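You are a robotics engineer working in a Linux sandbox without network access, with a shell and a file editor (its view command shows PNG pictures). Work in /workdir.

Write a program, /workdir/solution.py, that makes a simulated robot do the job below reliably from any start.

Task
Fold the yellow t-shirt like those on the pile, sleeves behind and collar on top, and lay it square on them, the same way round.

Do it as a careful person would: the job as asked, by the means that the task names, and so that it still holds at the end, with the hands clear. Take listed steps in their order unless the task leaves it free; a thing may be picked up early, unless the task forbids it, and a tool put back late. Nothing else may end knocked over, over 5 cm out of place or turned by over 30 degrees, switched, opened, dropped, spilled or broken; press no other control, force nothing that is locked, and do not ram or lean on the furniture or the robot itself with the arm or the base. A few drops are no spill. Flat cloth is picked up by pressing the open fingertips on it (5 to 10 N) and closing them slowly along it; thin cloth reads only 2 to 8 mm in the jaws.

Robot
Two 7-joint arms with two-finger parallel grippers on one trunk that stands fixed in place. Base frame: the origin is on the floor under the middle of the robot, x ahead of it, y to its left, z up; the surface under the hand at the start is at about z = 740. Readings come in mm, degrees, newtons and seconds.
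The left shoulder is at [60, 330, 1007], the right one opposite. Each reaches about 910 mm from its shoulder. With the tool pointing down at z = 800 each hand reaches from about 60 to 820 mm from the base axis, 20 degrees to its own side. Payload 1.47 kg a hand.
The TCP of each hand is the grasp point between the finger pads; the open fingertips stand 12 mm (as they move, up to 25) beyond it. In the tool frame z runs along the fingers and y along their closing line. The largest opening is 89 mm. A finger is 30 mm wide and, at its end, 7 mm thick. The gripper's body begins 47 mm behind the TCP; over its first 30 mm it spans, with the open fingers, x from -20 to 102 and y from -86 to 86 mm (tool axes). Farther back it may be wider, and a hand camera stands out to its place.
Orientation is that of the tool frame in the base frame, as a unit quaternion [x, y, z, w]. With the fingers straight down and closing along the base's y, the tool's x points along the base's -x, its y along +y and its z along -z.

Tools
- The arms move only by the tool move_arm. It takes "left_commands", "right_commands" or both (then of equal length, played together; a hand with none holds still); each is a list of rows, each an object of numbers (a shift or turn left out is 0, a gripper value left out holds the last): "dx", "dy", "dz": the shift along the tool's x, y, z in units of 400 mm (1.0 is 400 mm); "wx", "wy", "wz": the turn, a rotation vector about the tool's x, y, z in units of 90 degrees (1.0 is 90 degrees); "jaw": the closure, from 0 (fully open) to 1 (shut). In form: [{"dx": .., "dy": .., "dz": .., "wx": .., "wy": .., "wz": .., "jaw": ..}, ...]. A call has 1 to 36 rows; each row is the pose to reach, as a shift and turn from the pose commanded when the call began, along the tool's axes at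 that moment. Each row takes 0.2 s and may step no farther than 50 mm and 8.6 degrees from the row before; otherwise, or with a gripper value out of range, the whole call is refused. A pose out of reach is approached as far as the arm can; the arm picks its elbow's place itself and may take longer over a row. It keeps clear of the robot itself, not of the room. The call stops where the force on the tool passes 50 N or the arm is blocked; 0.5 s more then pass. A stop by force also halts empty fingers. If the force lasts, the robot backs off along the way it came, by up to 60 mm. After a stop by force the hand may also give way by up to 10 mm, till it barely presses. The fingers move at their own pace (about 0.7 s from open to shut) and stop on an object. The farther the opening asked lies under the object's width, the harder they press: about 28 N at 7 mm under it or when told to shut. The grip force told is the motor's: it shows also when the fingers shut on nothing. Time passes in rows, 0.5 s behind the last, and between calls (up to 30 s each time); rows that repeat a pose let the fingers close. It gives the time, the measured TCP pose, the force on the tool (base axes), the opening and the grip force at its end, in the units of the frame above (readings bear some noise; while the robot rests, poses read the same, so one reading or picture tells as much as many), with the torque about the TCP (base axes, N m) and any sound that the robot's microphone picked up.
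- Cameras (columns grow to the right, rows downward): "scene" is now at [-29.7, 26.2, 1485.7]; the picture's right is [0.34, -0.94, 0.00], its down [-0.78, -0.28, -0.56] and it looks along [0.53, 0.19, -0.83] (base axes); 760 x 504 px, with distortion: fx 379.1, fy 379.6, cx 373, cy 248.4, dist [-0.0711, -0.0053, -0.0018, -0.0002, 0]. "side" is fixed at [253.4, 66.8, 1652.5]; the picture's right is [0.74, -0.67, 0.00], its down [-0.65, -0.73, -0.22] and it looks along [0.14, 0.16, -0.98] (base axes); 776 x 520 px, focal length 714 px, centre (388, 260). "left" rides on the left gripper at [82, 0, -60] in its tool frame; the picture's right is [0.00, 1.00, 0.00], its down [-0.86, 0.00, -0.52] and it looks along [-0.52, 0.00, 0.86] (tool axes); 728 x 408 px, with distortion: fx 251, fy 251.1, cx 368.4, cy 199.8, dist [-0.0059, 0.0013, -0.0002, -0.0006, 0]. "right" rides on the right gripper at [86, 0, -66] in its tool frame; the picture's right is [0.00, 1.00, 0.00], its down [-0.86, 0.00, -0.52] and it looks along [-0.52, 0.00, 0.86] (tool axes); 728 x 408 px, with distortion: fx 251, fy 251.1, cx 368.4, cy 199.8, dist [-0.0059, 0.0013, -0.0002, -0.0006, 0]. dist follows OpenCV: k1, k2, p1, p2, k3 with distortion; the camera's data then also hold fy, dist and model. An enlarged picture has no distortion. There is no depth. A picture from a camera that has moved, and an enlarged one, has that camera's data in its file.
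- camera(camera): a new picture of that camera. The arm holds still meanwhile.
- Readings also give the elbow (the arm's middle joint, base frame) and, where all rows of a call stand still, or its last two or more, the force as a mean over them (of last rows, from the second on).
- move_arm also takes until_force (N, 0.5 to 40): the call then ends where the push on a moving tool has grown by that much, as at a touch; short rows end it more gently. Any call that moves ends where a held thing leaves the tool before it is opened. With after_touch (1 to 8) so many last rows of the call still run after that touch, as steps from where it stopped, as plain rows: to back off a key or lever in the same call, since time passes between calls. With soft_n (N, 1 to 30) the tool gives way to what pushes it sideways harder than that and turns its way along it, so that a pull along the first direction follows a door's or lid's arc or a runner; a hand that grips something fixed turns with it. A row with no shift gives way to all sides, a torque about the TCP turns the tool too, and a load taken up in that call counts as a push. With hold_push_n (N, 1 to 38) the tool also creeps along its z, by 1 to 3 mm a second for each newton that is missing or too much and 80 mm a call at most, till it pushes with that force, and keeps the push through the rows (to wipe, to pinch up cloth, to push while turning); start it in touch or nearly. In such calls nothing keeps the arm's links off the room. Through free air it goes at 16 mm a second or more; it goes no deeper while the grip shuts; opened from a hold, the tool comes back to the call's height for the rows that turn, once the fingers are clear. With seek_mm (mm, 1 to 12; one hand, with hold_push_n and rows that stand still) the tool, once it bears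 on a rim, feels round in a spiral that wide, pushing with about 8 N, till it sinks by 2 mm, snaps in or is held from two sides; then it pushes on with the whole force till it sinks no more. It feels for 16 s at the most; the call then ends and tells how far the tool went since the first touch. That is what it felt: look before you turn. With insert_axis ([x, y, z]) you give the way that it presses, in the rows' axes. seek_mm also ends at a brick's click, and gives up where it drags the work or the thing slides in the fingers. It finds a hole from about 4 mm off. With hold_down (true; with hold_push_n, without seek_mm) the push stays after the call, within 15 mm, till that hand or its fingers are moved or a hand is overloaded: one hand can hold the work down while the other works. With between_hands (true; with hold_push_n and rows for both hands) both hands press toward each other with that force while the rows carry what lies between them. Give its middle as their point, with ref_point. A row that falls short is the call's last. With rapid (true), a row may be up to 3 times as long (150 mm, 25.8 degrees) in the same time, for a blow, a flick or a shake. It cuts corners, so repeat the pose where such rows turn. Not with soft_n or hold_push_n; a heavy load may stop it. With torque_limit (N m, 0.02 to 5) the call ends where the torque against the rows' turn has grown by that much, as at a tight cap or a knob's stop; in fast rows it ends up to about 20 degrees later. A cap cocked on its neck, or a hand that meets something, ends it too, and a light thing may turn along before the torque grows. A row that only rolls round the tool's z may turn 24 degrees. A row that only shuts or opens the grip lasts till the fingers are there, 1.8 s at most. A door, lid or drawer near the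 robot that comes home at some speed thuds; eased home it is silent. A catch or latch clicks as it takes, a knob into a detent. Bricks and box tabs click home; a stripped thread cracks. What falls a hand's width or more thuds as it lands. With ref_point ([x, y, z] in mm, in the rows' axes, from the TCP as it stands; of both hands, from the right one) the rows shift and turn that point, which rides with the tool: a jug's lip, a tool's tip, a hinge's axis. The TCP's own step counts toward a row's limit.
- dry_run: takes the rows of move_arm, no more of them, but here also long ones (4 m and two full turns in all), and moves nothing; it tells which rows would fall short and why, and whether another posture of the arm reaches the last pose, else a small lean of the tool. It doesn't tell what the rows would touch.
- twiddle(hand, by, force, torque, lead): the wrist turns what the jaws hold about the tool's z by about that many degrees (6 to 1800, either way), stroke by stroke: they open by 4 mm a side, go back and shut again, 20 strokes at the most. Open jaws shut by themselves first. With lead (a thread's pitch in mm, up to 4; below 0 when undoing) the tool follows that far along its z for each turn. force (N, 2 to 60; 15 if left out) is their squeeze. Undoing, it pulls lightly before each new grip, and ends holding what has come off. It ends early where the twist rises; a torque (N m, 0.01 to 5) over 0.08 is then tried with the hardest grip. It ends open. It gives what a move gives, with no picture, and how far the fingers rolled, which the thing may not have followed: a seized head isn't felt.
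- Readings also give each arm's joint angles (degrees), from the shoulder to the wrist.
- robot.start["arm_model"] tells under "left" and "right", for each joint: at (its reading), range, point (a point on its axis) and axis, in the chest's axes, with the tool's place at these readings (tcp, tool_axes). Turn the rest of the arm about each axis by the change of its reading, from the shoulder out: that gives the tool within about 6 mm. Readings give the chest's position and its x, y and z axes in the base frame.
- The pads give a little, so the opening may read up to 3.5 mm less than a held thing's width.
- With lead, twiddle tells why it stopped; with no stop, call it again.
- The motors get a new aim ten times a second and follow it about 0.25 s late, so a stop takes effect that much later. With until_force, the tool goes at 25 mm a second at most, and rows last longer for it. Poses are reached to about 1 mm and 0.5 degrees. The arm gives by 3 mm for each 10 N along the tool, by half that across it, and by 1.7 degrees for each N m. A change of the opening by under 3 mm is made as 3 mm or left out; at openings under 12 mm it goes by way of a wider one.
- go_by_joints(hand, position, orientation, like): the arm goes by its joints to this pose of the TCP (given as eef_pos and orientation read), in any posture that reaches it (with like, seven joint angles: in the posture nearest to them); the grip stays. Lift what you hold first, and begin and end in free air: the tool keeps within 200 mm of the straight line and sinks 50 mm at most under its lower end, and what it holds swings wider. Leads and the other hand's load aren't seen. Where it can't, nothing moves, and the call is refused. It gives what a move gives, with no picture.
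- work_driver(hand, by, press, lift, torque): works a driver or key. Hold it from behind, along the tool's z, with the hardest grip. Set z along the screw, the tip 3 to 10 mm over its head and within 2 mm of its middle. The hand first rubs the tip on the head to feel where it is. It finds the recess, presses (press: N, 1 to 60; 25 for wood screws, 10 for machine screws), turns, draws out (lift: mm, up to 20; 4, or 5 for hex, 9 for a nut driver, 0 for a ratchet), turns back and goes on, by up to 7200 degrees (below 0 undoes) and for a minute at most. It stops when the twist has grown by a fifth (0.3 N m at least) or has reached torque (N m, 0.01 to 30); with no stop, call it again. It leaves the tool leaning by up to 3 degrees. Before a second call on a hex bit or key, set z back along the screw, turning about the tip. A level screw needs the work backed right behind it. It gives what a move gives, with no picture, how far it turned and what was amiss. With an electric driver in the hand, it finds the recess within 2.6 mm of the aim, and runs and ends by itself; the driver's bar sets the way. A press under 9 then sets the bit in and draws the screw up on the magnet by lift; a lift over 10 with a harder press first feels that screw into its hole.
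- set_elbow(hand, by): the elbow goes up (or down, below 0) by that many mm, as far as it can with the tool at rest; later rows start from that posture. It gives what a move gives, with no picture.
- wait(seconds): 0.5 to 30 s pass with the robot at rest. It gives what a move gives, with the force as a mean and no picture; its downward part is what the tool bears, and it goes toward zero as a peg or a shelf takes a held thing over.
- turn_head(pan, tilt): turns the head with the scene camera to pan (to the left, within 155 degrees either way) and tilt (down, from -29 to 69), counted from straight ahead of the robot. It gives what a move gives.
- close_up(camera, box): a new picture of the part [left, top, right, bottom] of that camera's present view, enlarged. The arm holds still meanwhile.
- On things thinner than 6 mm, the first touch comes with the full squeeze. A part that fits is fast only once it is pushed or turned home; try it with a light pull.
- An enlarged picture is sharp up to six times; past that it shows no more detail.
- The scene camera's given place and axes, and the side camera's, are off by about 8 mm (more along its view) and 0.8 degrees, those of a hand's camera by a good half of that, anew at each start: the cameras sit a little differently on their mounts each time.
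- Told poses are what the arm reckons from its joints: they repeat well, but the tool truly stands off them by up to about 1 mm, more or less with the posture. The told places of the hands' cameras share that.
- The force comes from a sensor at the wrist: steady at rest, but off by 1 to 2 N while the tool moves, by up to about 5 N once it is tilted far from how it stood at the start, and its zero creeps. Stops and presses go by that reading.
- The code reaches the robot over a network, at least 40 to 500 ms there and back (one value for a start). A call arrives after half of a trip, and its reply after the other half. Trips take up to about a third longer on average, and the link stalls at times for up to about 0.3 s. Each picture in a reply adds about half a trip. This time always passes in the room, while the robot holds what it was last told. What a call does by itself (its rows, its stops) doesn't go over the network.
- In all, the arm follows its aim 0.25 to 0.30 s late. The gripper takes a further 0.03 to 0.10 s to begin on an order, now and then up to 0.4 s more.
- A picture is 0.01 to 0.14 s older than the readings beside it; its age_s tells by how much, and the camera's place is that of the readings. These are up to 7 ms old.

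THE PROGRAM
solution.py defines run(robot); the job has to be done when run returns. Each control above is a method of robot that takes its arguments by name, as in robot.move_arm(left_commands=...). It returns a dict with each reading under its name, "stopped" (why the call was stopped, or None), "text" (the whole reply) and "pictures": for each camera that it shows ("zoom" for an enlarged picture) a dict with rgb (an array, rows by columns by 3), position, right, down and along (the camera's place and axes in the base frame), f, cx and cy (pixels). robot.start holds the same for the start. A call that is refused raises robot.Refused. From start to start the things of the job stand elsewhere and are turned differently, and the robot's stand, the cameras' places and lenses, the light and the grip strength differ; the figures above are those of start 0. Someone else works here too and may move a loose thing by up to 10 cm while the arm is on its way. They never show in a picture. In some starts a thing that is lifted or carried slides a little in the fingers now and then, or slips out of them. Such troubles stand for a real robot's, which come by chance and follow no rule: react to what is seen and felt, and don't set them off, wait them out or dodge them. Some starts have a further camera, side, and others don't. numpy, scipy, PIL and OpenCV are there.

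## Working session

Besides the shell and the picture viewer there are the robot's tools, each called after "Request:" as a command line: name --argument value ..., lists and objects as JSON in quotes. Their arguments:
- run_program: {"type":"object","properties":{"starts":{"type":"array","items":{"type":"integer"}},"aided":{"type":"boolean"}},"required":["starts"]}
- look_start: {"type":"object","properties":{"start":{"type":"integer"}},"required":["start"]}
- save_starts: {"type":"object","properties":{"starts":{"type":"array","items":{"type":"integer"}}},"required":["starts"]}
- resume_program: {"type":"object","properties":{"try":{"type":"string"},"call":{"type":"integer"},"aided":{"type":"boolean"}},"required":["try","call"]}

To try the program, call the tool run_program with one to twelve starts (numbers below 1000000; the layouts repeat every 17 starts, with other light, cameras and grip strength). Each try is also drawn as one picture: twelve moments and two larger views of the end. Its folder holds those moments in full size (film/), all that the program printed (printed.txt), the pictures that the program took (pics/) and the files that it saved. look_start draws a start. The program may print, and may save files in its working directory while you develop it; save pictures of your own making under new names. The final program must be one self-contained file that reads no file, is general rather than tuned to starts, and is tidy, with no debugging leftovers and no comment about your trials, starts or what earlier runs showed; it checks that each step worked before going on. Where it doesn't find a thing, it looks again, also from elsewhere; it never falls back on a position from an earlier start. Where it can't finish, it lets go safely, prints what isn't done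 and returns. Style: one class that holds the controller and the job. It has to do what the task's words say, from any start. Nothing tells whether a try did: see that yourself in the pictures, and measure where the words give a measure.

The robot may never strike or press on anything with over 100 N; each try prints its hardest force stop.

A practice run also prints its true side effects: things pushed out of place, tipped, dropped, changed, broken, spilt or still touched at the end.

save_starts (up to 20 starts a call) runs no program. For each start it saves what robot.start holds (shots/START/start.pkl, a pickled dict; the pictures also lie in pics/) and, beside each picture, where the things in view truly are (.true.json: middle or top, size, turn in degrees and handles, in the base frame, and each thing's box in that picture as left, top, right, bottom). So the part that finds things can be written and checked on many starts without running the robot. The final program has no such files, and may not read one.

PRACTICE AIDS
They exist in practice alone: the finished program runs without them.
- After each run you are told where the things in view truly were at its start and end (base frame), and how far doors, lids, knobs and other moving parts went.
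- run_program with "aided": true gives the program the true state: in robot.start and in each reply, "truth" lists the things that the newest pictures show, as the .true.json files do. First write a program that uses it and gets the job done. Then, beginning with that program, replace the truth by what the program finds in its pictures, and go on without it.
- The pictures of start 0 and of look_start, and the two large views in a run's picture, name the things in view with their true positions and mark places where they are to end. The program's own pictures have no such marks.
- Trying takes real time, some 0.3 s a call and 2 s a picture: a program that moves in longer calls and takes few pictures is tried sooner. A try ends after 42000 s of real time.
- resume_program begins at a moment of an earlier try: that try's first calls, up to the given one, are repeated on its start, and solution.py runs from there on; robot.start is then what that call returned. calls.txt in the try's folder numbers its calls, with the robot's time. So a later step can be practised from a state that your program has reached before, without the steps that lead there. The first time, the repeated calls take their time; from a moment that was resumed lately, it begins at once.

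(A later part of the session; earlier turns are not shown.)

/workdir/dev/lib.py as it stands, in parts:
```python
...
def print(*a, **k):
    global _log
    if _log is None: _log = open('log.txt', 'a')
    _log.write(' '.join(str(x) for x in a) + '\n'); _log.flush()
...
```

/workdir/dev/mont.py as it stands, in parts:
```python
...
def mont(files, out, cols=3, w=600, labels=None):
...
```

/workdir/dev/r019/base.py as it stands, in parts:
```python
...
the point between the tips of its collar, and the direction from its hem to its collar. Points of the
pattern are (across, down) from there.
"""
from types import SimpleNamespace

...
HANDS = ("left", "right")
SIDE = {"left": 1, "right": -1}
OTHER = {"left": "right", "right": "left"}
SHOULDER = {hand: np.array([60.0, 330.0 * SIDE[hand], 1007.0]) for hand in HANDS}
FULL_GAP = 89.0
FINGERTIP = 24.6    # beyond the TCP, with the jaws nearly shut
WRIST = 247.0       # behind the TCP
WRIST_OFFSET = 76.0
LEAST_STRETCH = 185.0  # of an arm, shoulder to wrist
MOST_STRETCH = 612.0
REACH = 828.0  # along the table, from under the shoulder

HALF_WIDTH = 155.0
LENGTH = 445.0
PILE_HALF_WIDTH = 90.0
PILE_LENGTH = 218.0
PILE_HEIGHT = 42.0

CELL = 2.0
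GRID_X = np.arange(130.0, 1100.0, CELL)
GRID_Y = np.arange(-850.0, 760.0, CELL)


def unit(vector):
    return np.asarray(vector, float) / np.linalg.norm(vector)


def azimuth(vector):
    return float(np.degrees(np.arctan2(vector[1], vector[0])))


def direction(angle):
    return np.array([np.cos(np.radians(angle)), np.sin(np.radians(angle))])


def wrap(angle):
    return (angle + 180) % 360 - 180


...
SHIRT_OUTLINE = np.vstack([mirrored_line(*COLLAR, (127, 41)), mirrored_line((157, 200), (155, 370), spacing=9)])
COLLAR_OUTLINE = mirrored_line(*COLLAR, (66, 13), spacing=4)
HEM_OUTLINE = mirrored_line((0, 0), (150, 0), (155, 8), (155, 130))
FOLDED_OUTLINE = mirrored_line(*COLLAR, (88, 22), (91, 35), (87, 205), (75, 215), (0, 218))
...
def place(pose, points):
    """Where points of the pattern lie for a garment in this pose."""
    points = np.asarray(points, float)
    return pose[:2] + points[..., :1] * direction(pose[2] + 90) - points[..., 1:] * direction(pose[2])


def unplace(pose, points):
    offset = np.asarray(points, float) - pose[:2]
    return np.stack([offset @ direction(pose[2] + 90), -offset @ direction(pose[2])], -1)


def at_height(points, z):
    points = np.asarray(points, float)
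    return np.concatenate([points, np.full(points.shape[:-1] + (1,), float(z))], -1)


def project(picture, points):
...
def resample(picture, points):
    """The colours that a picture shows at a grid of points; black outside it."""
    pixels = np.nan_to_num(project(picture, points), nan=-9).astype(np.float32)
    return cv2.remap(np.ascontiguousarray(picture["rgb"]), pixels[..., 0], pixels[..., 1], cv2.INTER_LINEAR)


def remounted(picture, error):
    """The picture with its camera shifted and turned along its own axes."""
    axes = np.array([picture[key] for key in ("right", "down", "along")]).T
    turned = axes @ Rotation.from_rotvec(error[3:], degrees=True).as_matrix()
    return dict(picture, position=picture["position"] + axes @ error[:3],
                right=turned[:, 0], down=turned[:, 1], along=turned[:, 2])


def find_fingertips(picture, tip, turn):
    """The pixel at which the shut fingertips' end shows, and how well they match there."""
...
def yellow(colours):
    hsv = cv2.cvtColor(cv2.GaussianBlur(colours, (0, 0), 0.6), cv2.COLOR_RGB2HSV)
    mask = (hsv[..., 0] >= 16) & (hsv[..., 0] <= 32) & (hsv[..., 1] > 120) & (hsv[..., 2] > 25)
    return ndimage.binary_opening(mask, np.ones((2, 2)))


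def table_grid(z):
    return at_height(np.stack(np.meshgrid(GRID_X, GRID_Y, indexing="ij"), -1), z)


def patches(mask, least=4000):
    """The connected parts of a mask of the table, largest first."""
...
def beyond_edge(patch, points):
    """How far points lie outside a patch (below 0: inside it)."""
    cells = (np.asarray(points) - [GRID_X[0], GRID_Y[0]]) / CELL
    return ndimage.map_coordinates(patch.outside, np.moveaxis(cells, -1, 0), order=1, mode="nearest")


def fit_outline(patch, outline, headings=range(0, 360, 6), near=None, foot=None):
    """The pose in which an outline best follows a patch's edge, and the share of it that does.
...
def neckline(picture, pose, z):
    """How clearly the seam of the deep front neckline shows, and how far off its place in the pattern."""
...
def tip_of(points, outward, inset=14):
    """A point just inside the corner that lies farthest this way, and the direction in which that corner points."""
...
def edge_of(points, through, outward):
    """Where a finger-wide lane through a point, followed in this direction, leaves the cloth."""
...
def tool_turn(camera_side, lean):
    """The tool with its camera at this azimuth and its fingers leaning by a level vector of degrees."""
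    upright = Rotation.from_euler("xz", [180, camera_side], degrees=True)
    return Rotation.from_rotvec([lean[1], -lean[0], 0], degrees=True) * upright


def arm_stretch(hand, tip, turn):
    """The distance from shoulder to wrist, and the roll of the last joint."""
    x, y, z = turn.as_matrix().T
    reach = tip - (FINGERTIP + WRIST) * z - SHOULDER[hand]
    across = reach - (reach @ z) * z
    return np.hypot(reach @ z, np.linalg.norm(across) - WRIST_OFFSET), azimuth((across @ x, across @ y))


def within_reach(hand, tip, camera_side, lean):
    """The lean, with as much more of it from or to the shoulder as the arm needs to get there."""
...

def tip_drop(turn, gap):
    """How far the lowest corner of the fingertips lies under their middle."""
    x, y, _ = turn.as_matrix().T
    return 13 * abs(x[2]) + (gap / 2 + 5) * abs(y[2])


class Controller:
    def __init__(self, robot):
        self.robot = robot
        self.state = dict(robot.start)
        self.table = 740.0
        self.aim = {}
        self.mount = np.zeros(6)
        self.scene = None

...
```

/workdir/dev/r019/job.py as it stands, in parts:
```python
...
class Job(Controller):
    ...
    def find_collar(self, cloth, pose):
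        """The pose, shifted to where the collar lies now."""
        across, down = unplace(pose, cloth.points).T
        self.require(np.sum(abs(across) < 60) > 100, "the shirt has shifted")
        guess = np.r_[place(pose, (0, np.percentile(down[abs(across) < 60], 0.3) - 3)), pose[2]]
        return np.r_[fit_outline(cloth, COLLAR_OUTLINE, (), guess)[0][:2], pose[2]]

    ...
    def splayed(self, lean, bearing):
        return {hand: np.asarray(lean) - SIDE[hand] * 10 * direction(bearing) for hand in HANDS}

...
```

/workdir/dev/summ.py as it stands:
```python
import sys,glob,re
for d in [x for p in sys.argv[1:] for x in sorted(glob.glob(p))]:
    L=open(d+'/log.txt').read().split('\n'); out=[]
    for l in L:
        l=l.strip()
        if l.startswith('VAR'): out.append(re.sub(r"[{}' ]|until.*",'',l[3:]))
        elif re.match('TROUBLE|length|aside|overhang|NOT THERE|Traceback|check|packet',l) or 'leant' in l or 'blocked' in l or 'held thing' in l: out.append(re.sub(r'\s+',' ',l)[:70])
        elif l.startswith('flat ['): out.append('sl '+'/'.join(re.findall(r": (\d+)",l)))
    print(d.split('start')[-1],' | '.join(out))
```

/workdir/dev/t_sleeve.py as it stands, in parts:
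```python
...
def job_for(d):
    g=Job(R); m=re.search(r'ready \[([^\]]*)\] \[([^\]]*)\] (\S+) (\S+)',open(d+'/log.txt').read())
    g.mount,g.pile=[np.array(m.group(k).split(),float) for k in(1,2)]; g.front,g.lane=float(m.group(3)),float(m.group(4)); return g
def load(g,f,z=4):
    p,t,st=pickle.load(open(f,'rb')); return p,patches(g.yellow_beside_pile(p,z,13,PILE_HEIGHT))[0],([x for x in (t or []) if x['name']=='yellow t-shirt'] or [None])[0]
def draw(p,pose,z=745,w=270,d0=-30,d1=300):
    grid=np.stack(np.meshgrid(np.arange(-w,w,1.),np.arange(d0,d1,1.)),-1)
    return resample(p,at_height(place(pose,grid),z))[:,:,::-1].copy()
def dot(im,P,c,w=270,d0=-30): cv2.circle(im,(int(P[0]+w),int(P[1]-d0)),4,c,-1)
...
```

View /workdir/dev/view/m.png

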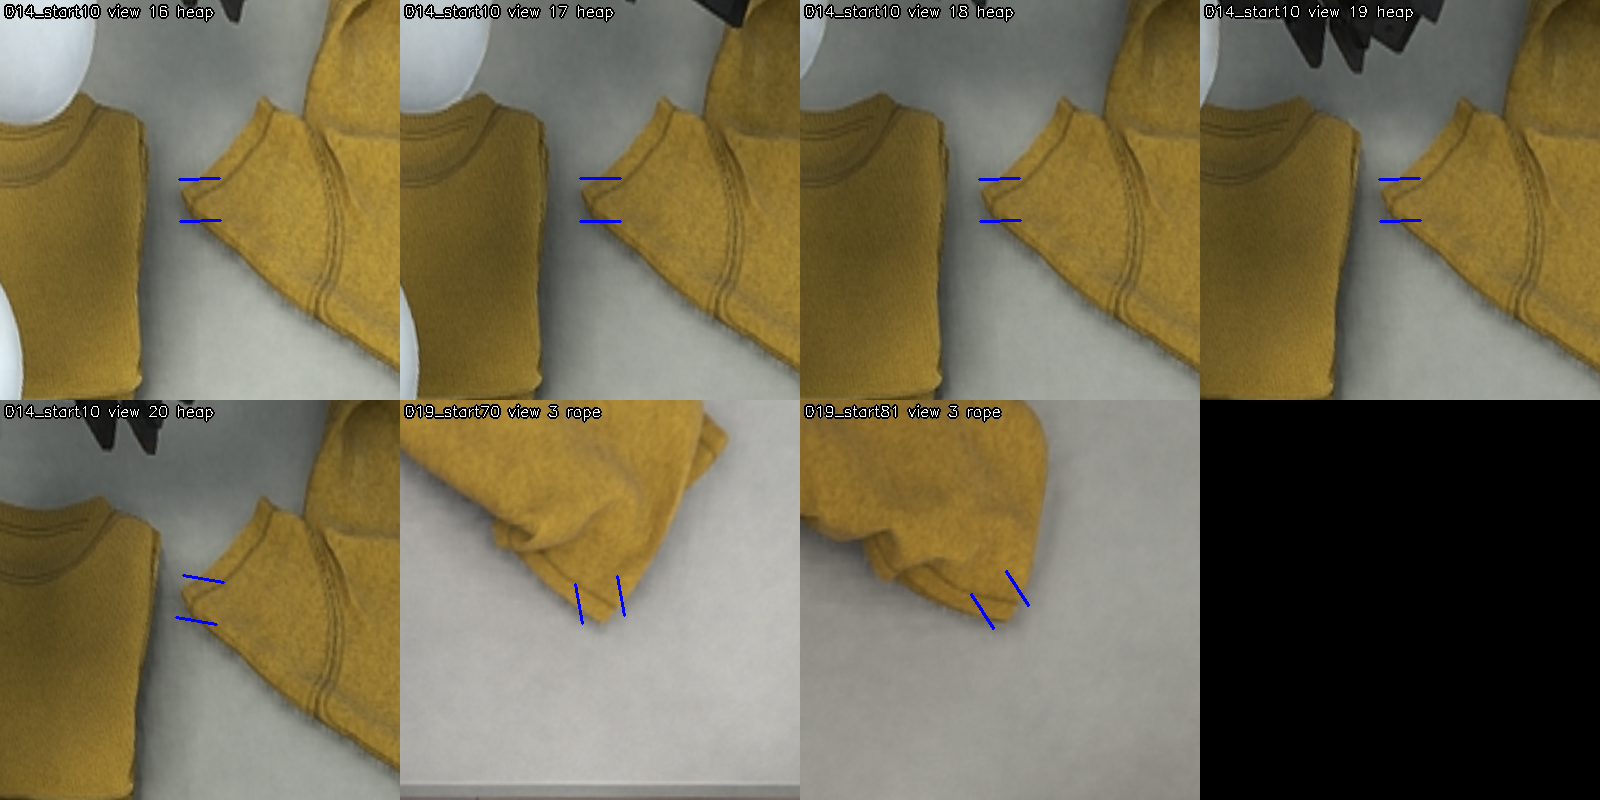

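```bash
cd /workdir; cat dev/ghost.py; cat dev/fake.py; python3 dev/summ.py 'runs/018_*' | cut -c1-260; head -30 runs/019_start78/calls.txt | cut -c1-150; ls runs/019_start78/pics | head; cat runs/019_start78/printed.txt | cut -c1-600
```

```text
"""Runs the job's motions with made-up sightings of the cloth."""
from devtools import *
def polygon(P):
    m=np.zeros((len(GRID_X),len(GRID_Y)),np.uint8); cv2.fillPoly(m,[((np.array(P)-[GRID_X[0],GRID_Y[0]])/CELL)[:,::-1].round().astype(np.int32)],1); return patches(m>0)[0]
def sym(*h): return list(h)+[(-a,d) for a,d in h[::-1]]
T=sym(*COLLAR,(127,41),(240,103),(192,187),(157,180),(155,440))
class Ghost(Traced,Job):
    lays=0; necks=0; real=False; sides=0; flats=0
    def holds(s,*hands): return all(s.aim[h]['gap']==0 and s.took.get(h) for h in hands)
    took={}
    def pinch(s,spots,*a,**k):
        s.took=dict(s.took,**{h:True for h in spots}); r=super().pinch(spots,*a,**k); s.state.update({h+'_finger_gap':6 for h in spots}); return r
    def front_neckline(s,*a): s.necks+=1; return np.zeros(2) if s.necks==1 else None
    def trace(s,what,*a):
        if what not in('look','hanging','hands'): log('  ',what,*a)
    def look(s,name='',z=4):
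        log('   look',name); l=s.aim['left']['xy']; r=s.aim['right']['xy']; sl=s.bearing()-90 if s.holds(*HANDS) else getattr(s,'sl',0); s.sl=sl; pose=np.array([max(s.front-8,279),s.lane-sl,180.+sl])
        if name=='heap': c=place(s.pile,(-s.V.get('off',270),110)); return polygon([c+direction(a)*(125 if a==150 else 85) for a in range(0,360,15)])
        if name=='rope': return polygon([l,l+[-100,-300],l+[-280,-380],l+[-200,-120]] if s.holds('left') else [r,r+[-100,300],r+[-280,380],r+[-200,120]])
        if name=='swap': x=max(s.front+175,480); return polygon([(x-155,32),(x+155,32),(x+155,-200),(x-155,-200)])
        if name=='laid':
            s.lays+=1
            if s.lays==1: return polygon([l,r,r+[-300,130]])
            if s.lays==2: return polygon(place(np.array([l[0]-340,s.lane,180]),sym((155,0),(155,270),(240,270),(240,340))))
            return polygon(place(pose,T))
        if name=='flat':
            s.flats+=1
            return polygon(place(pose,T if s.flats>1 else sym(*COLLAR,(127,41),(185,150),(157,180),(155,440))))
        if name=='sides':
            s.sides+=1
            o='both'
            if s.sides==1 and o=='hem': return polygon(place(pose,sym(*COLLAR,(120,55),(205,160),(140,215),(120,200),(90,350),(80,440))))
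            if s.sides==1 and o=='sleeve': return polygon(place(pose,sym(*COLLAR,(90,25),(90,250),(150,415),(90,440))))
            if s.sides==1: return polygon(place(pose,T[:len(T)//2]+[(-85,440),(-90,25),(-54,8),(-42,0),(-25,13)]))
        return polygon(place(pose,sym(*COLLAR,(90,25),(85,440 if name=='sides' else 215))))
"""Kinematic stand-in for the robot, to catch refused rows, unreachable poses and crashes before a real try."""
import pickle, json, sys, numpy as np, cv2
from scipy.spatial.transform import Rotation as Rot
sys.path.insert(0,'/workdir/dev')
from kin import Arm
class Fake:
    class Refused(Exception): pass
    def __init__(s,n):
        s.start=pickle.load(open(f'/workdir/shots/{n}/start.pkl','rb')); s.start['truth']=json.load(open(f'/workdir/shots/{n}/pics/000_scene.true.json'))['things']
        s.st={k:v for k,v in s.start.items() if k not in('pictures','arm_model')}; s.st['text']=''
        s.arm={h:Arm(s.start['arm_model'][h],np.array(s.start['chest position'])) for h in('left','right')}
    def reply(s,**k): return dict(s.st,pictures={},**k)
    def put(s,h,p,R,q0=None):
        q,e1,e2=s.arm[h].ik(p,R.as_matrix(),s.st[h+'_joint angles'] if q0 is None else q0,rest=0.0)
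        s.st[h+'_joint angles']=q.tolist(); s.st[h+'_eef_pos']=list(np.round(p,1)); s.st[h+'_orientation']=list(R.as_quat())
        if e1>2 or e2>1: s.st['text']+=f'SHORT {h} {np.round(p)} {e1:.0f} {e2:.0f} q {np.round(q)}\n'
    def move_arm(s,left_commands=None,right_commands=None,rapid=False,**k):
        s.st['text']=''
        for h,rows in(('left',left_commands),('right',right_commands)):
            if not rows: continue
            assert len(rows)<=36
            p0=np.array(s.st[h+'_eef_pos']);R0=Rot.from_quat(s.st[h+'_orientation']); pp,Rp=p0,R0
            for r in rows:
                p=p0+R0.apply([400*r.get(a,0) for a in('dx','dy','dz')]); R=R0*Rot.from_rotvec([90*r.get(a,0) for a in('wx','wy','wz')],degrees=True)
                f=3 if rapid else 1
                if np.linalg.norm(p-pp)>50*f or np.degrees((Rp.inv()*R).magnitude())>8.6*f: raise s.Refused(f'{h} step')
                s.put(h,p,R); pp,Rp=p,R
            s.st[h+'_finger_gap']=max(2,89*(1-rows[-1]['jaw'])); n=len(rows)
        s.st['t']=round(s.st['t']+0.2*n+0.8,1); return s.reply()
    def go_by_joints(s,hand,position,orientation,like): s.st['text']=''; s.put(hand,np.array(position),Rot.from_quat(orientation),like); return s.reply()
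    def turn_head(s,**k): return s.reply()
    def wait(s,**k): return s.reply()
    def camera(s,camera): return dict(text='',stopped=None,pictures={camera:s.start['pictures'][camera]})
    def close_up(s,camera,box): return dict(text='',stopped=None,pictures={'zoom':s.start['pictures'][camera]})
51 sleeve_sum:210,hem_sum:184, | sl 180/150 | sl 231/229 | NOT THERE | length 204 6 [-83. 99.] 211 0.81 | aside 10 | overhang [0, 0, 0, 0] [14 0]
52 sleeve_sum:220,hem_sum:184, | sl 233/232 | NOT THERE | TROUBLE a side would not stay folded | sl 187/233 | sl 231/245 | length 213 0 [-103. 100.] 230 0.69 | aside 17 | overhang [244, 0, 0, 0] [-20 -11]
53 sleeve_sum:216,hem_sum:192, | sl 228/148 | sl 241/160 | sl 192/214 | sl 217/230 | NOT THERE | #66 move_arm rows 8 wall 49/3090 t=127.2 STOP stopped in row 4 (left h | NOT THERE | length 213 17 [-80. 110.] 225 0.64 | aside -13 | overhang [0, 0, 0, 0] [ 18 -1
55 sleeve_sum:210,hem_sum:184, | sl 230/239 | length 202 6 [-84. 95.] 216 0.84 | aside 17 | overhang [0, 0, 0, 0] [-18 3]
57 sleeve_sum:220,hem_sum:184, | sl 203/200 | sl 237/210 | length 216 2 [-99. 96.] 224 0.64 | aside -10 | overhang [0, 0, 0, 0] [20 -8]
58 sleeve_sum:216,hem_sum:192, | sl 209/225 | sl 239/246 | NOT THERE | NOT THERE | TROUBLE the shirt has shifted | NOT THERE
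59 sleeve_sum:220,hem_sum:184, | sl 225/229 | NOT THERE | length 208 -4 [-96. 88.] 215 0.79 | aside -10 | overhang [0, 0, 0, 0] [-14 -1]
61 sleeve_sum:210,hem_sum:184, | sl 233/210 | sl 237/242 | length 207 -9 [-101. 85.] 216 0.73 | aside 0 | overhang [0, 0, 0, 0] [20 14]
62 sleeve_sum:220,hem_sum:184, | sl 235/234 | length 199 -4 [-107. 94.] 207 0.55 | aside 11 | overhang [84, 0, 0, 0] [-12 9]
64 sleeve_sum:210,hem_sum:184, | sl 224/194 | sl 235/223 | NOT THERE | length 204 -1 [-93. 91.] 210 0.88 | aside 1 | overhang [0, 0, 0, 0] [6 3]
65 sleeve_sum:216,hem_sum:192, | sl 229/231 | length 212 -1 [-92. 93.] 218 0.74 | aside 11 | overhang [0, 0, 0, 0] [-8 -8]
67 sleeve_sum:216,hem_sum:192, | sl 232/203 | sl 241/213 | length 212 5 [-101. 108.] 220 0.68 | aside -1 | overhang [664, 124, 0, 0] [ 6 10]
1 3.3 s go_by_joints
2 7.3 s go_by_joints
3 8.6 s turn_head
4 9.0 s camera
5 10.9 s move_arm
6 11.2 s close_up
7 11.7 s close_up
8 13.5 s move_arm
9 13.8 s close_up
10 14.3 s close_up
11 16.3 s move_arm
12 16.6 s close_up
13 17.1 s close_up
14 19.8 s move_arm
15 20.1 s camera
16 22.0 s close_up
17 25.4 s move_arm
18 28.1 s move_arm
19 34.1 s move_arm
20 34.4 s close_up
21 37.6 s move_arm
22 40.2 s move_arm
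23 41.7 s wait
24 44.4 s move_arm
25 46.3 s move_arm
26 46.6 s close_up
27 50.5 s move_arm
28 50.8 s close_up
29 52.8 s move_arm
30 54.8 s move_arm
000_left.json
000_left.png
000_right.json
000_right.png
000_scene.json
000_scene.png
000_side.json
000_side.png
005_scene.json
005_scene.png
```

```bash
cd /workdir; python3 - <<'E'
import sys,glob,re; sys.path.insert(0,'/workdir/dev')
from t_sleeve import *
rows=[]
for d in sorted(glob.glob('runs/019_*')):
    g=job_for(d); L=open(d+'/log.txt').read()
    pose=np.array(re.findall(r'flat \[([^\]]*)\]',L)[-1].split(),float)
    fs=sorted(glob.glob(d+'/v*sides.pkl')); p,c,t=load(g,fs[-1],6)
    a,dn=unplace(pose,c.points).T; a=-a   # + = left
    def ext(lo,hi): s=a[(dn>lo)&(dn<hi)]; return np.percentile(s,[.3,99.7])
    E=[ext(40,120),ext(120,200),ext(200,260),ext(300,360),ext(385,430)]
    n=-unplace(pose,np.array(t['neck'][:2]))[0]
    p2,c2,t2=load(g,sorted(glob.glob(d+'/v*half.pkl'))[-1],14); a2,d2=unplace(pose,c2.points).T; a2=-a2
    n2=-unplace(pose,np.array(t2['neck'][:2]))[0]
    H=[np.percentile(a2[(d2>lo)&(d2<hi)],[.3,99.7]) for lo,hi in((40,100),(100,160),(160,215))]
    fe=[np.percentile(d2[abs(a2-s)<12],99.5) for s in(60,-60)]
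    rows.append([n]+[e.mean() for e in E]+[np.ptp(e) for e in E]+[n2]+[e.mean() for e in H]+[np.ptp(e) for e in H]+fe)
    print(d[-2:],np.array(rows[-1]))
print('mean',np.mean(rows,0)); print('sd  ',np.std(rows,0))
print('neck | mids x5 | widths x5 | neck2 | mids x3 | widths x3 | fold left,right')
E
```

```text
68 [ -6.   4.   1.   3.   2.   1. 177. 170. 168. 164. 156.  -6.   2.  -1.   0. 176. 175. 177. 203. 207.]
69 [-18.  -7.  -9.  -6.  -6.  -4. 182. 176. 173. 166. 157. -18.  -6.  -8.  -8. 185. 184. 181. 205. 213.]
70 [ 12.  17.  11.   7.   2.  -1. 171. 164. 161. 159. 153.  13.   8.   6.   2. 188. 178. 168. 200. 195.]
71 [ -6.   2.  -0.   2.   9.  15. 189. 177. 172. 168. 161.  -9.   3.   2.   2. 187. 183. 176. 214. 218.]
72 [ -4.   1.  -1.   0.   0.   5. 198. 186. 176. 168. 158.  -4.   5.   5.   3. 194. 189. 178. 216. 218.]
74 [ -1.   8.   6.   5.   7.  13. 193. 174. 165. 153. 143.  -2.   9.   7.   7. 192. 182. 168. 208. 213.]
75 [ -5.   1.   2.   4.   7.   9. 183. 176. 173. 168. 156.  -5.   4.   3.   3. 183. 179. 176. 204. 204.]
78 [  1.  11.   6.   6.  10.  15. 190. 178. 172. 164. 156.  -2.  13.  11.   7. 189. 182. 179. 208. 206.]
79 [ -0.  -0.   0.   3.   5.   9. 196. 185. 175. 167. 154.   1.   1.   1.   3. 194. 188. 179. 212. 212.]
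81 [  4.  19.  16.  16.  22.  30. 176. 167. 161. 151. 143.   2.  21.  20.  20. 175. 170. 166. 211. 215.]
82 [-21.  -8.  -4.  -1.   4.  12. 188. 175. 169. 163. 151. -23.  -4.   0.   1. 192. 182. 176. 203. 212.]
84 [  2.  14.  10.   9.   5.   2. 200. 183. 174. 168. 153.   2.   8.   4.   2. 214. 205. 190. 217. 224.]
mean [ -4.   5.   3.   4.   6.   9. 187. 176. 170. 163. 153.  -4.   5.   4.   4. 189. 183. 176. 208. 211.]
sd   [ 9.  8.  7.  5.  6.  9.  9.  7.  5.  6.  5.  9.  7.  7.  6. 10.  8.  6.  5.  7.]
neck | mids x5 | widths x5 | neck2 | mids x3 | widths x3 | fold left,right
```

```bash
cd /workdir; for d in runs/019_* runs/018_*; do echo -n "${d: -7} "; grep -E "^   collar" $d/log.txt | tail -2 | sed -E "s/'(left|right)': //g; s/   collar//" | tr '\n' '|' | cut -c1-170; echo; done; python3 - <<'E'
import sys,glob,re; sys.path.insert(0,'/workdir/dev')
from t_sleeve import *
ims=[];ls=[];rows=[]
for d in sorted(glob.glob('runs/019_*')):
    g=job_for(d); L=open(d+'/log.txt').read()
    pose=np.array(re.findall(r'flat \[([^\]]*)\]',L)[-1].split(),float)
    p0,c0,t0=load(g,sorted(glob.glob(d+'/v*flat.pkl'))[-1],4)
    p,c,t=load(g,sorted(glob.glob(d+'/v*sides.pkl'))[-1],6); now=g.find_collar(c,pose)
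    rows.append([unplace(pose,np.array(t0['neck'][:2]))[0],unplace(now,np.array(t['neck'][:2]))[0]])
    im=draw(p,pose,746,140,-30,250); dot(im,unplace(pose,np.array(t['neck'][:2])),(0,200,0),140); dot(im,unplace(pose,now[:2]),(255,0,0),140); ims.append(im); ls.append(d[-2:])
print(np.array(rows).T, np.mean(rows,0))
mont(ims,'dev/view/m.png',6,320,ls)
E
```

```text
start68  [-7. -6.] [{93, 214}, {86, 178}, {84, 157}]| [13.  1.] [{99, 78}, {94, 75}, {91, 73}]|

start69  [7. 1.] [{93, 200}, {88, 183}, {84, 146}]| [9. 2.] [{96, 86}, {91, 83}, {86, 78}]|

start70  [-10.  -8.] [{90, 208}, {84, 209}, {79, 156}]| [-5.  0.] [{87, 84}, {74, 88}, {67, 92}]|

start71  [-5. -1.] [{97, 236}, {86, 210}, {83, 151}]| [10.  3.] [{100, 88}, {94, 80}, {99, 70}]|

start72  [-7.  1.] [{98, 240}, {87, 216}, {82, 153}]| [10.  3.] [{103, 93}, {92, 86}, {89, 77}]|

start74  [-15.  -3.] [{98, 242}, {80, 208}, {65, 164}]| [14.  4.] [{103, 89}, {88, 79}, {85, 68}]|

start75  [ -6. -10.] [{94, 243}, {90, 207}, {84, 155}]| [9. 0.] [{96, 87}, {94, 81}, {95, 73}]|

start78  [-10.  -0.] [{100, 236}, {87, 214}, {80, 157}]| [6. 2.] [{102, 87}, {90, 83}, {92, 73}]|

start79  [-11.  -5.] [{92, 241}, {84, 217}, {78, 155}]| [7. 3.] [{93, 102}, {85, 93}, {82, 84}]|

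start81  [-22.  -0.] [{91, 247}, {76, 215}, {60, 170}]| [9. 1.] [{93, 83}, {82, 80}, {83, 68}]|

start82  [ 0. -8.] [{101, 173}, {91, 184}, {83, 148}]| [20.  0.] [{106, 81}, {105, 67}, {107, 56}]|

start84  [-16.   1.] [{105, 251}, {88, 210}, {78, 168}]| [12.  1.] [{107, 90}, {92, 83}, {84, 82}]|

start51  [ 0. -3.] [{87, 233}, {88, 202}, {88, 151}]| [2. 4.] [{84, 75}, {81, 77}, {78, 82}]|

start52  [ 9. -7.] [{115, 239}, {107, 194}, {105, 136}]| [ 2. -2.] [{114, 89}, {109, 86}, {109, 80}]|

start53  [-1.  1.] [{98, 228}, {98, 205}, {85, 152}]| [4. 0.] [{95, 81}, {95, 80}, {83, 86}]|

start55  [-1. -3.] [{90, 239}, {90, 209}, {93, 148}]| [8. 5.] [{91, 78}, {88, 76}, {85, 83}]|

start57  [ 1. -7.] [{105, 237}, {99, 195}, {92, 156}]| [ 4. -3.] [{103, 84}, {98, 79}, {91, 85}]|

start58  [-7. -3.] [{94, 249}, {89, 216}, {88, 161}]|

start59  [-3. -3.] [{87, 236}, {90, 203}, {91, 149}]| [10.  3.] [{90, 81}, {96, 77}, {97, 74}]|

start61  [-8. -2.] [{97, 237}, {93, 208}, {85, 152}]| [14.  1.] [{102, 75}, {100, 70}, {94, 71}]|

start62  [-7.  3.] [{103, 241}, {92, 204}, {81, 154}]| [1. 2.] [{100, 84}, {91, 84}, {81, 89}]|

start64  [  3. -15.] [{98, 236}, {95, 196}, {89, 142}]| [1. 0.] [{97, 82}, {92, 78}, {85, 75}]|

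start65  [-7. -2.] [{86, 240}, {85, 204}, {87, 152}]| [3. 3.] [{85, 81}, {82, 82}, {78, 89}]|

start67  [ 7. -9.] [{113, 178}, {109, 205}, {104, 143}]| [ 2. -1.] [{109, 99}, {106, 90}, {103, 87}]|

[[1. 9. 2. 6. 8. 9. 1. 6. 4. 3. 8. 3.]
 [0. 3. 3. 1. 1. 2. 1. 2. 4. 9. 2. 3.]] [5. 3.]
```

View /workdir/dev/view/m.png

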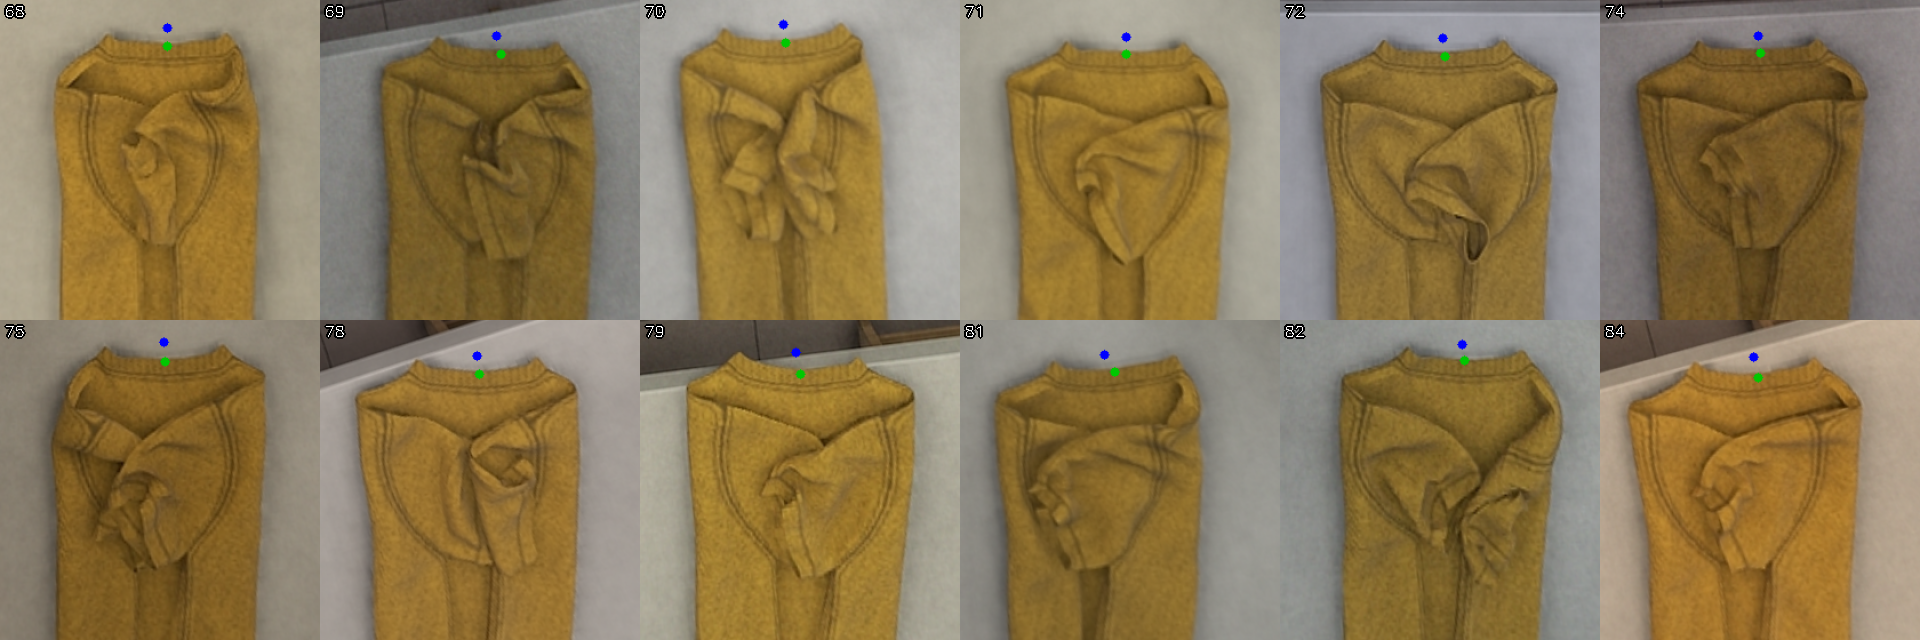

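```bash
cd /workdir; cp dev/job.py dev/job_019.py; cp dev/base.py dev/base_019.py
python3 - <<'E'
b=open('/workdir/dev/base.py').read()
head=b[:b.index('class Controller:')]
def rep(s,a,c):
    assert s.count(a)==1,(a,s.count(a)); return s.replace(a,c)
head=rep(head,'''FULL_GAP = 89.0
FINGERTIP = 24.6    # beyond the TCP, with the jaws nearly shut
WRIST = 247.0       # behind the TCP
WRIST_OFFSET = 76.0
LEAST_STRETCH = 185.0  # of an arm, shoulder to wrist
MOST_STRETCH = 612.0
REACH = 828.0  # along the table, from under the shoulder

HALF_WIDTH = 155.0
LENGTH = 445.0
PILE_HALF_WIDTH = 90.0
PILE_LENGTH = 218.0
PILE_HEIGHT = 42.0

CELL = 2.0
''','''FULL_GAP = 89.0
FINGERTIP = 24.6  # beyond the TCP, with the jaws nearly shut
WRIST = 247.0  # behind the TCP
WRIST_OFFSET = 76.0
LEAST_STRETCH = 185.0  # of an arm, shoulder to wrist
MOST_STRETCH = 612.0
REACH = 828.0  # along the table, from under the shoulder
PARK = {"left": dict(xy=(330, 500), z=260, side=20.0, lean=(0, 0)),
        "right": dict(xy=(330, -620), z=260, side=-20.0, lean=(0, 0))}
UNDERPASS_LEANS = {"left": (45, 35), "right": (15, 0)}  # where a sleeve is taken and where it is laid
HEAD_POSES = ((0, 55), (30, 55), (-30, 55), (0, 42))

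TABLE = 740.0
LENGTH = 445.0
SLEEVE_ROWS = (40, 215)
HEM_ROWS = (340, 470)
SLEEVE_MIRROR = {"left": 109.5, "right": 117.0}  # how far across lie the lines over which they are turned
HEM_MIRROR = {"left": 86.0, "right": 92.0}
PILE_HALF_WIDTH = 90.0
PILE_LENGTH = 218.0
PILE_HEIGHT = 42.0
STACK_HEIGHT = 62.0

MOST_ATTEMPTS = 12
TIME_FOR_NEATNESS = 480.0  # s; till then an untidy result is done over
TIME_FOR_ATTEMPTS = 750.0  # s

CELL = 2.0
''')
head=rep(head,'from types import SimpleNamespace','from contextlib import suppress\nfrom types import SimpleNamespace')
head=rep(head,'''pattern are (across, down) from there.
''','''pattern are (across, down) from there. A hand's aim is the place of its fingertips (xy, and z over the
table), the side to which its camera points, the lean of its fingers and their gap.
''')
head=rep(head,'''def tip_drop(turn, gap):''','''def splayed(lean, bearing):
    """Leans for two hands close together, which keep their bodies apart."""
    return {hand: np.asarray(lean) - SIDE[hand] * 10 * direction(bearing) for hand in HANDS}


def tip_drop(turn, gap):''')
body='''class ShirtFolder:
    def __init__(self, robot):
        self.robot = robot
        self.troubles = (RuntimeError, ValueError, IndexError, robot.Refused)
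        self.state = dict(robot.start)
        self.aim = {hand: dict(side=0.0, gap=FULL_GAP) for hand in HANDS}
        for hand in HANDS:
            self.take_stock(hand)
        self.scene = None
        self.mount = np.zeros(6)
        self.pile = None
        self.front = None
        self.on_pile = False
        self.flaws = []

    def require(self, condition, trouble):
        if not condition:
            raise RuntimeError(trouble)

    def want(self, condition, flaw):
        """A matter of neatness: worth starting over while there is time, and reported after that."""
        if not condition:
            self.require(self.state["t"] > TIME_FOR_NEATNESS, flaw)
            self.flaws.append(flaw)

    # ---- arms ----

    def call(self, control, **arguments):
        reply = getattr(self.robot, control)(**arguments)
        self.state.update(reply)
        return reply

    def turn(self, hand):
        return Rotation.from_quat(self.state[hand + "_orientation"])

    def tip(self, hand):
        return self.state[hand + "_eef_pos"] + self.turn(hand).apply([0, 0, FINGERTIP])

    def width(self):
        return float(np.linalg.norm(self.tip("left") - self.tip("right")))

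    def bearing(self):
        return azimuth(self.tip("left") - self.tip("right"))

    def holds(self, *hands):
        return all(0.6 < self.state[hand + "_finger_gap"] < 12 and self.aim[hand]["gap"] == 0 for hand in hands)

    def pose_for(self, aim):
        """TCP, turn and gap for an aim; its height is that of the fingertips' lowest corner."""
        turn = tool_turn(aim["side"], aim["lean"])
        tip = np.r_[aim["xy"], TABLE + aim["z"] + tip_drop(turn, aim["gap"])]
        return tip - turn.apply([0, 0, FINGERTIP]), turn, aim["gap"]

    def resolved(self, hand, aim, change):
        """The changed aim, leaning as it must for the arm to get there."""
        aim = dict(aim, **change)
        aim["xy"], aim["lean"] = np.array(aim["xy"], float), np.array(aim["lean"], float)
        out = aim["xy"] - SHOULDER[hand][:2]
        self.require("xy" not in change or aim["z"] > 140 or np.linalg.norm(out) < REACH + 8, "the shirt lies out of reach")
        aim["side"] = azimuth(out) + wrap(aim["side"] - azimuth(out))
        aim["lean"] = within_reach(hand, np.r_[aim["xy"], TABLE + aim["z"] + 6], aim["side"], aim["lean"])
        return aim

    def plan(self, legs):
        """Rows for each hand. A leg gives changes of the hands' aims, and may give a step length and least rows."""
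        def load(a, b, step):
            tip_step = a[0] + a[1].apply([0, 0, FINGERTIP]) - b[0] - b[1].apply([0, 0, FINGERTIP])
            return max(np.linalg.norm(a[0] - b[0]) / min(2 * step, 135), np.linalg.norm(tip_step) / step,
                       np.degrees((a[1].inv() * b[1]).magnitude()) / (20 if step > 60 else 14))

        def path(start, end, count):
            return [self.pose_for({key: start[key] + (end[key] - start[key]) * k / count for key in end})
                    for k in range(count + 1)]

        hands = [hand for hand in HANDS if any(hand in leg for leg in legs)]
        aims = {hand: self.aim[hand] for hand in hands}
        rows = {hand: [] for hand in hands}
        for leg in legs:
            ends = {hand: self.resolved(hand, aims[hand], leg.get(hand, {})) for hand in hands}
            count = leg.get("rows", 1)
            while True:
                paths = {hand: path(aims[hand], ends[hand], count) for hand in hands}
                most = max(load(a, b, leg.get("step", 45)) for poses in paths.values() for a, b in zip(poses, poses[1:]))
                if most <= 1:
                    break
                count = max(count + 1, int(count * most))
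            for hand in hands:
                rows[hand] += paths[hand][1:]
            aims = ends
        return rows, aims

    def commands(self, rows):
        commands = {}
        for hand, poses in rows.items():
            origin, back = np.array(self.state[hand + "_eef_pos"]), self.turn(hand).inv()
            commands[hand + "_commands"] = [
                dict(zip(("dx", "dy", "dz", "wx", "wy", "wz", "jaw"),
                         np.r_[back.apply(tcp - origin) / 400, (back * turn).as_rotvec(degrees=True) / 90,
                               np.clip(1 - gap / FULL_GAP, 0, 1)].tolist())) for tcp, turn, gap in poses]
        return commands

    def take_stock(self, hand):
        """Sets the aim to where the hand is."""
        turn, tip, aim = self.turn(hand), self.tip(hand), self.aim[hand]
        fingers = turn.apply([0, 0, 1])
        lean = fingers[:2] / max(np.linalg.norm(fingers[:2]), 1e-9) * np.degrees(np.arccos(np.clip(-fingers[2], -1, 1)))
        side = azimuth(((tool_turn(0, lean) * tool_turn(0, (0, 0)).inv()).inv() * turn).apply([1, 0, 0]))
        self.aim[hand] = dict(xy=tip[:2], z=tip[2] - TABLE - tip_drop(turn, aim["gap"]),
                              side=aim["side"] + wrap(side - aim["side"]), lean=lean, gap=aim["gap"])

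    def go(self, *legs, **options):
        """Plays the legs; true if the hands got to their ends."""
        rows, aims = self.plan(legs)
        count = len(next(iter(rows.values())))
        share = int(np.ceil(count / np.ceil(count / 30)))
        for first in range(0, count, share):
            part = {hand: poses[first:first + share] for hand, poses in rows.items()}
            try:
                stopped = self.call("move_arm", **self.commands(part), **(options or {"rapid": True}))["stopped"]
            except self.robot.Refused:
                stopped = "refused"
            if stopped:
                break
        self.aim.update(aims)
        missed = [hand for hand in rows if np.linalg.norm(self.state[hand + "_eef_pos"] - rows[hand][-1][0]) > 8]
        for hand in rows:
            if stopped or options or hand in missed:
                self.aim[hand]["gap"] = part[hand][-1][2]
                self.take_stock(hand)
        self.require("blocked" not in str(stopped), "an arm was blocked")
        return not stopped and (bool(options) or not missed)

    def go_by_joints(self, hand, **change):
        """Takes a hand to an aim in a posture with the elbow up and the wrist in the middle of its range."""
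        aim = self.resolved(hand, dict(self.aim[hand], side=0.0, lean=(0, 0)), change)
        tcp, turn, _ = self.pose_for(aim)
        away = azimuth(tcp - SHOULDER[hand])
        like = [-SIDE[hand] * away, 0, 0, 100, 0, 80, -SIDE[hand] * wrap(away - aim["side"])]
        try:
            self.call("go_by_joints", hand=hand, position=tcp.tolist(), orientation=turn.as_quat().tolist(), like=like)
        except self.robot.Refused:
            self.go({"step": 80, hand: aim})
            return
        self.aim[hand] = aim
        if np.linalg.norm(self.state[hand + "_eef_pos"] - tcp) > 8:
            self.take_stock(hand)

    def raised(self, hands, by):
        return {hand: dict(z=self.aim[hand]["z"] + by) for hand in hands}

    def pair(self, middle, width, z, bearing=90, **more):
        """Aims for both hands, with the left one in this direction from the right."""
        return {hand: dict(xy=np.asarray(middle) + SIDE[hand] * width / 2 * direction(bearing), z=z,
                           **{key: value[hand] if isinstance(value, dict) else value for key, value in more.items()})
                for hand in HANDS}

    def park(self, *first, hands=HANDS):
        """Plays these legs and takes the hands out of the camera's view; one by one, if the arms hinder each other."""
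        if self.go(*first, {"step": 130, **{hand: PARK[hand] for hand in hands}}):
            return
        for hand in [*hands, *hands]:
            if np.linalg.norm(self.aim[hand]["xy"] - PARK[hand]["xy"]) > 30:
                self.go({hand: dict(z=max(self.aim[hand]["z"], 70))}, {"step": 80, hand: PARK[hand]})

    def straighten(self):
        """Undoes the twist that an empty arm has gathered."""
        for hand in HANDS:
            if abs(self.state[hand + "_joint angles"][2]) > 40:
                self.go_by_joints(hand, **PARK[hand])

    # ---- eyes ----

    def picture(self, points=None):
        """A picture of the head's camera, enlarged to these points if any are given."""
        if points is None:
            self.scene = self.call("camera", camera="scene")["pictures"]["scene"]
            return remounted(self.scene, self.mount)
        height, width = self.scene["rgb"].shape[:2]
        pixels = project(remounted(self.scene, self.mount), points).reshape(-1, 2)
        low = np.clip(np.nanmin(pixels, 0), 0, [width - 60, height - 40])
        high = np.clip(np.nanmax(pixels, 0), low + [60, 40], [width, height])
        box = np.r_[low, high].astype(int).tolist()
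        return remounted(self.call("close_up", camera="scene", box=box)["pictures"]["zoom"], self.mount)

    def face(self, pan, tilt):
        self.call("turn_head", pan=float(pan), tilt=float(tilt))
        return self.picture()

    def calibrate(self):
        """Finds how the head's camera sits on its mount, from where it sees the fingertips."""
        sightings = []
        for spots in (((600, 200, 165), (520, -500, 135)), ((520, 50, 185), (680, -400, 135)),
                      ((500, 100, 285), (450, -300, 285))):
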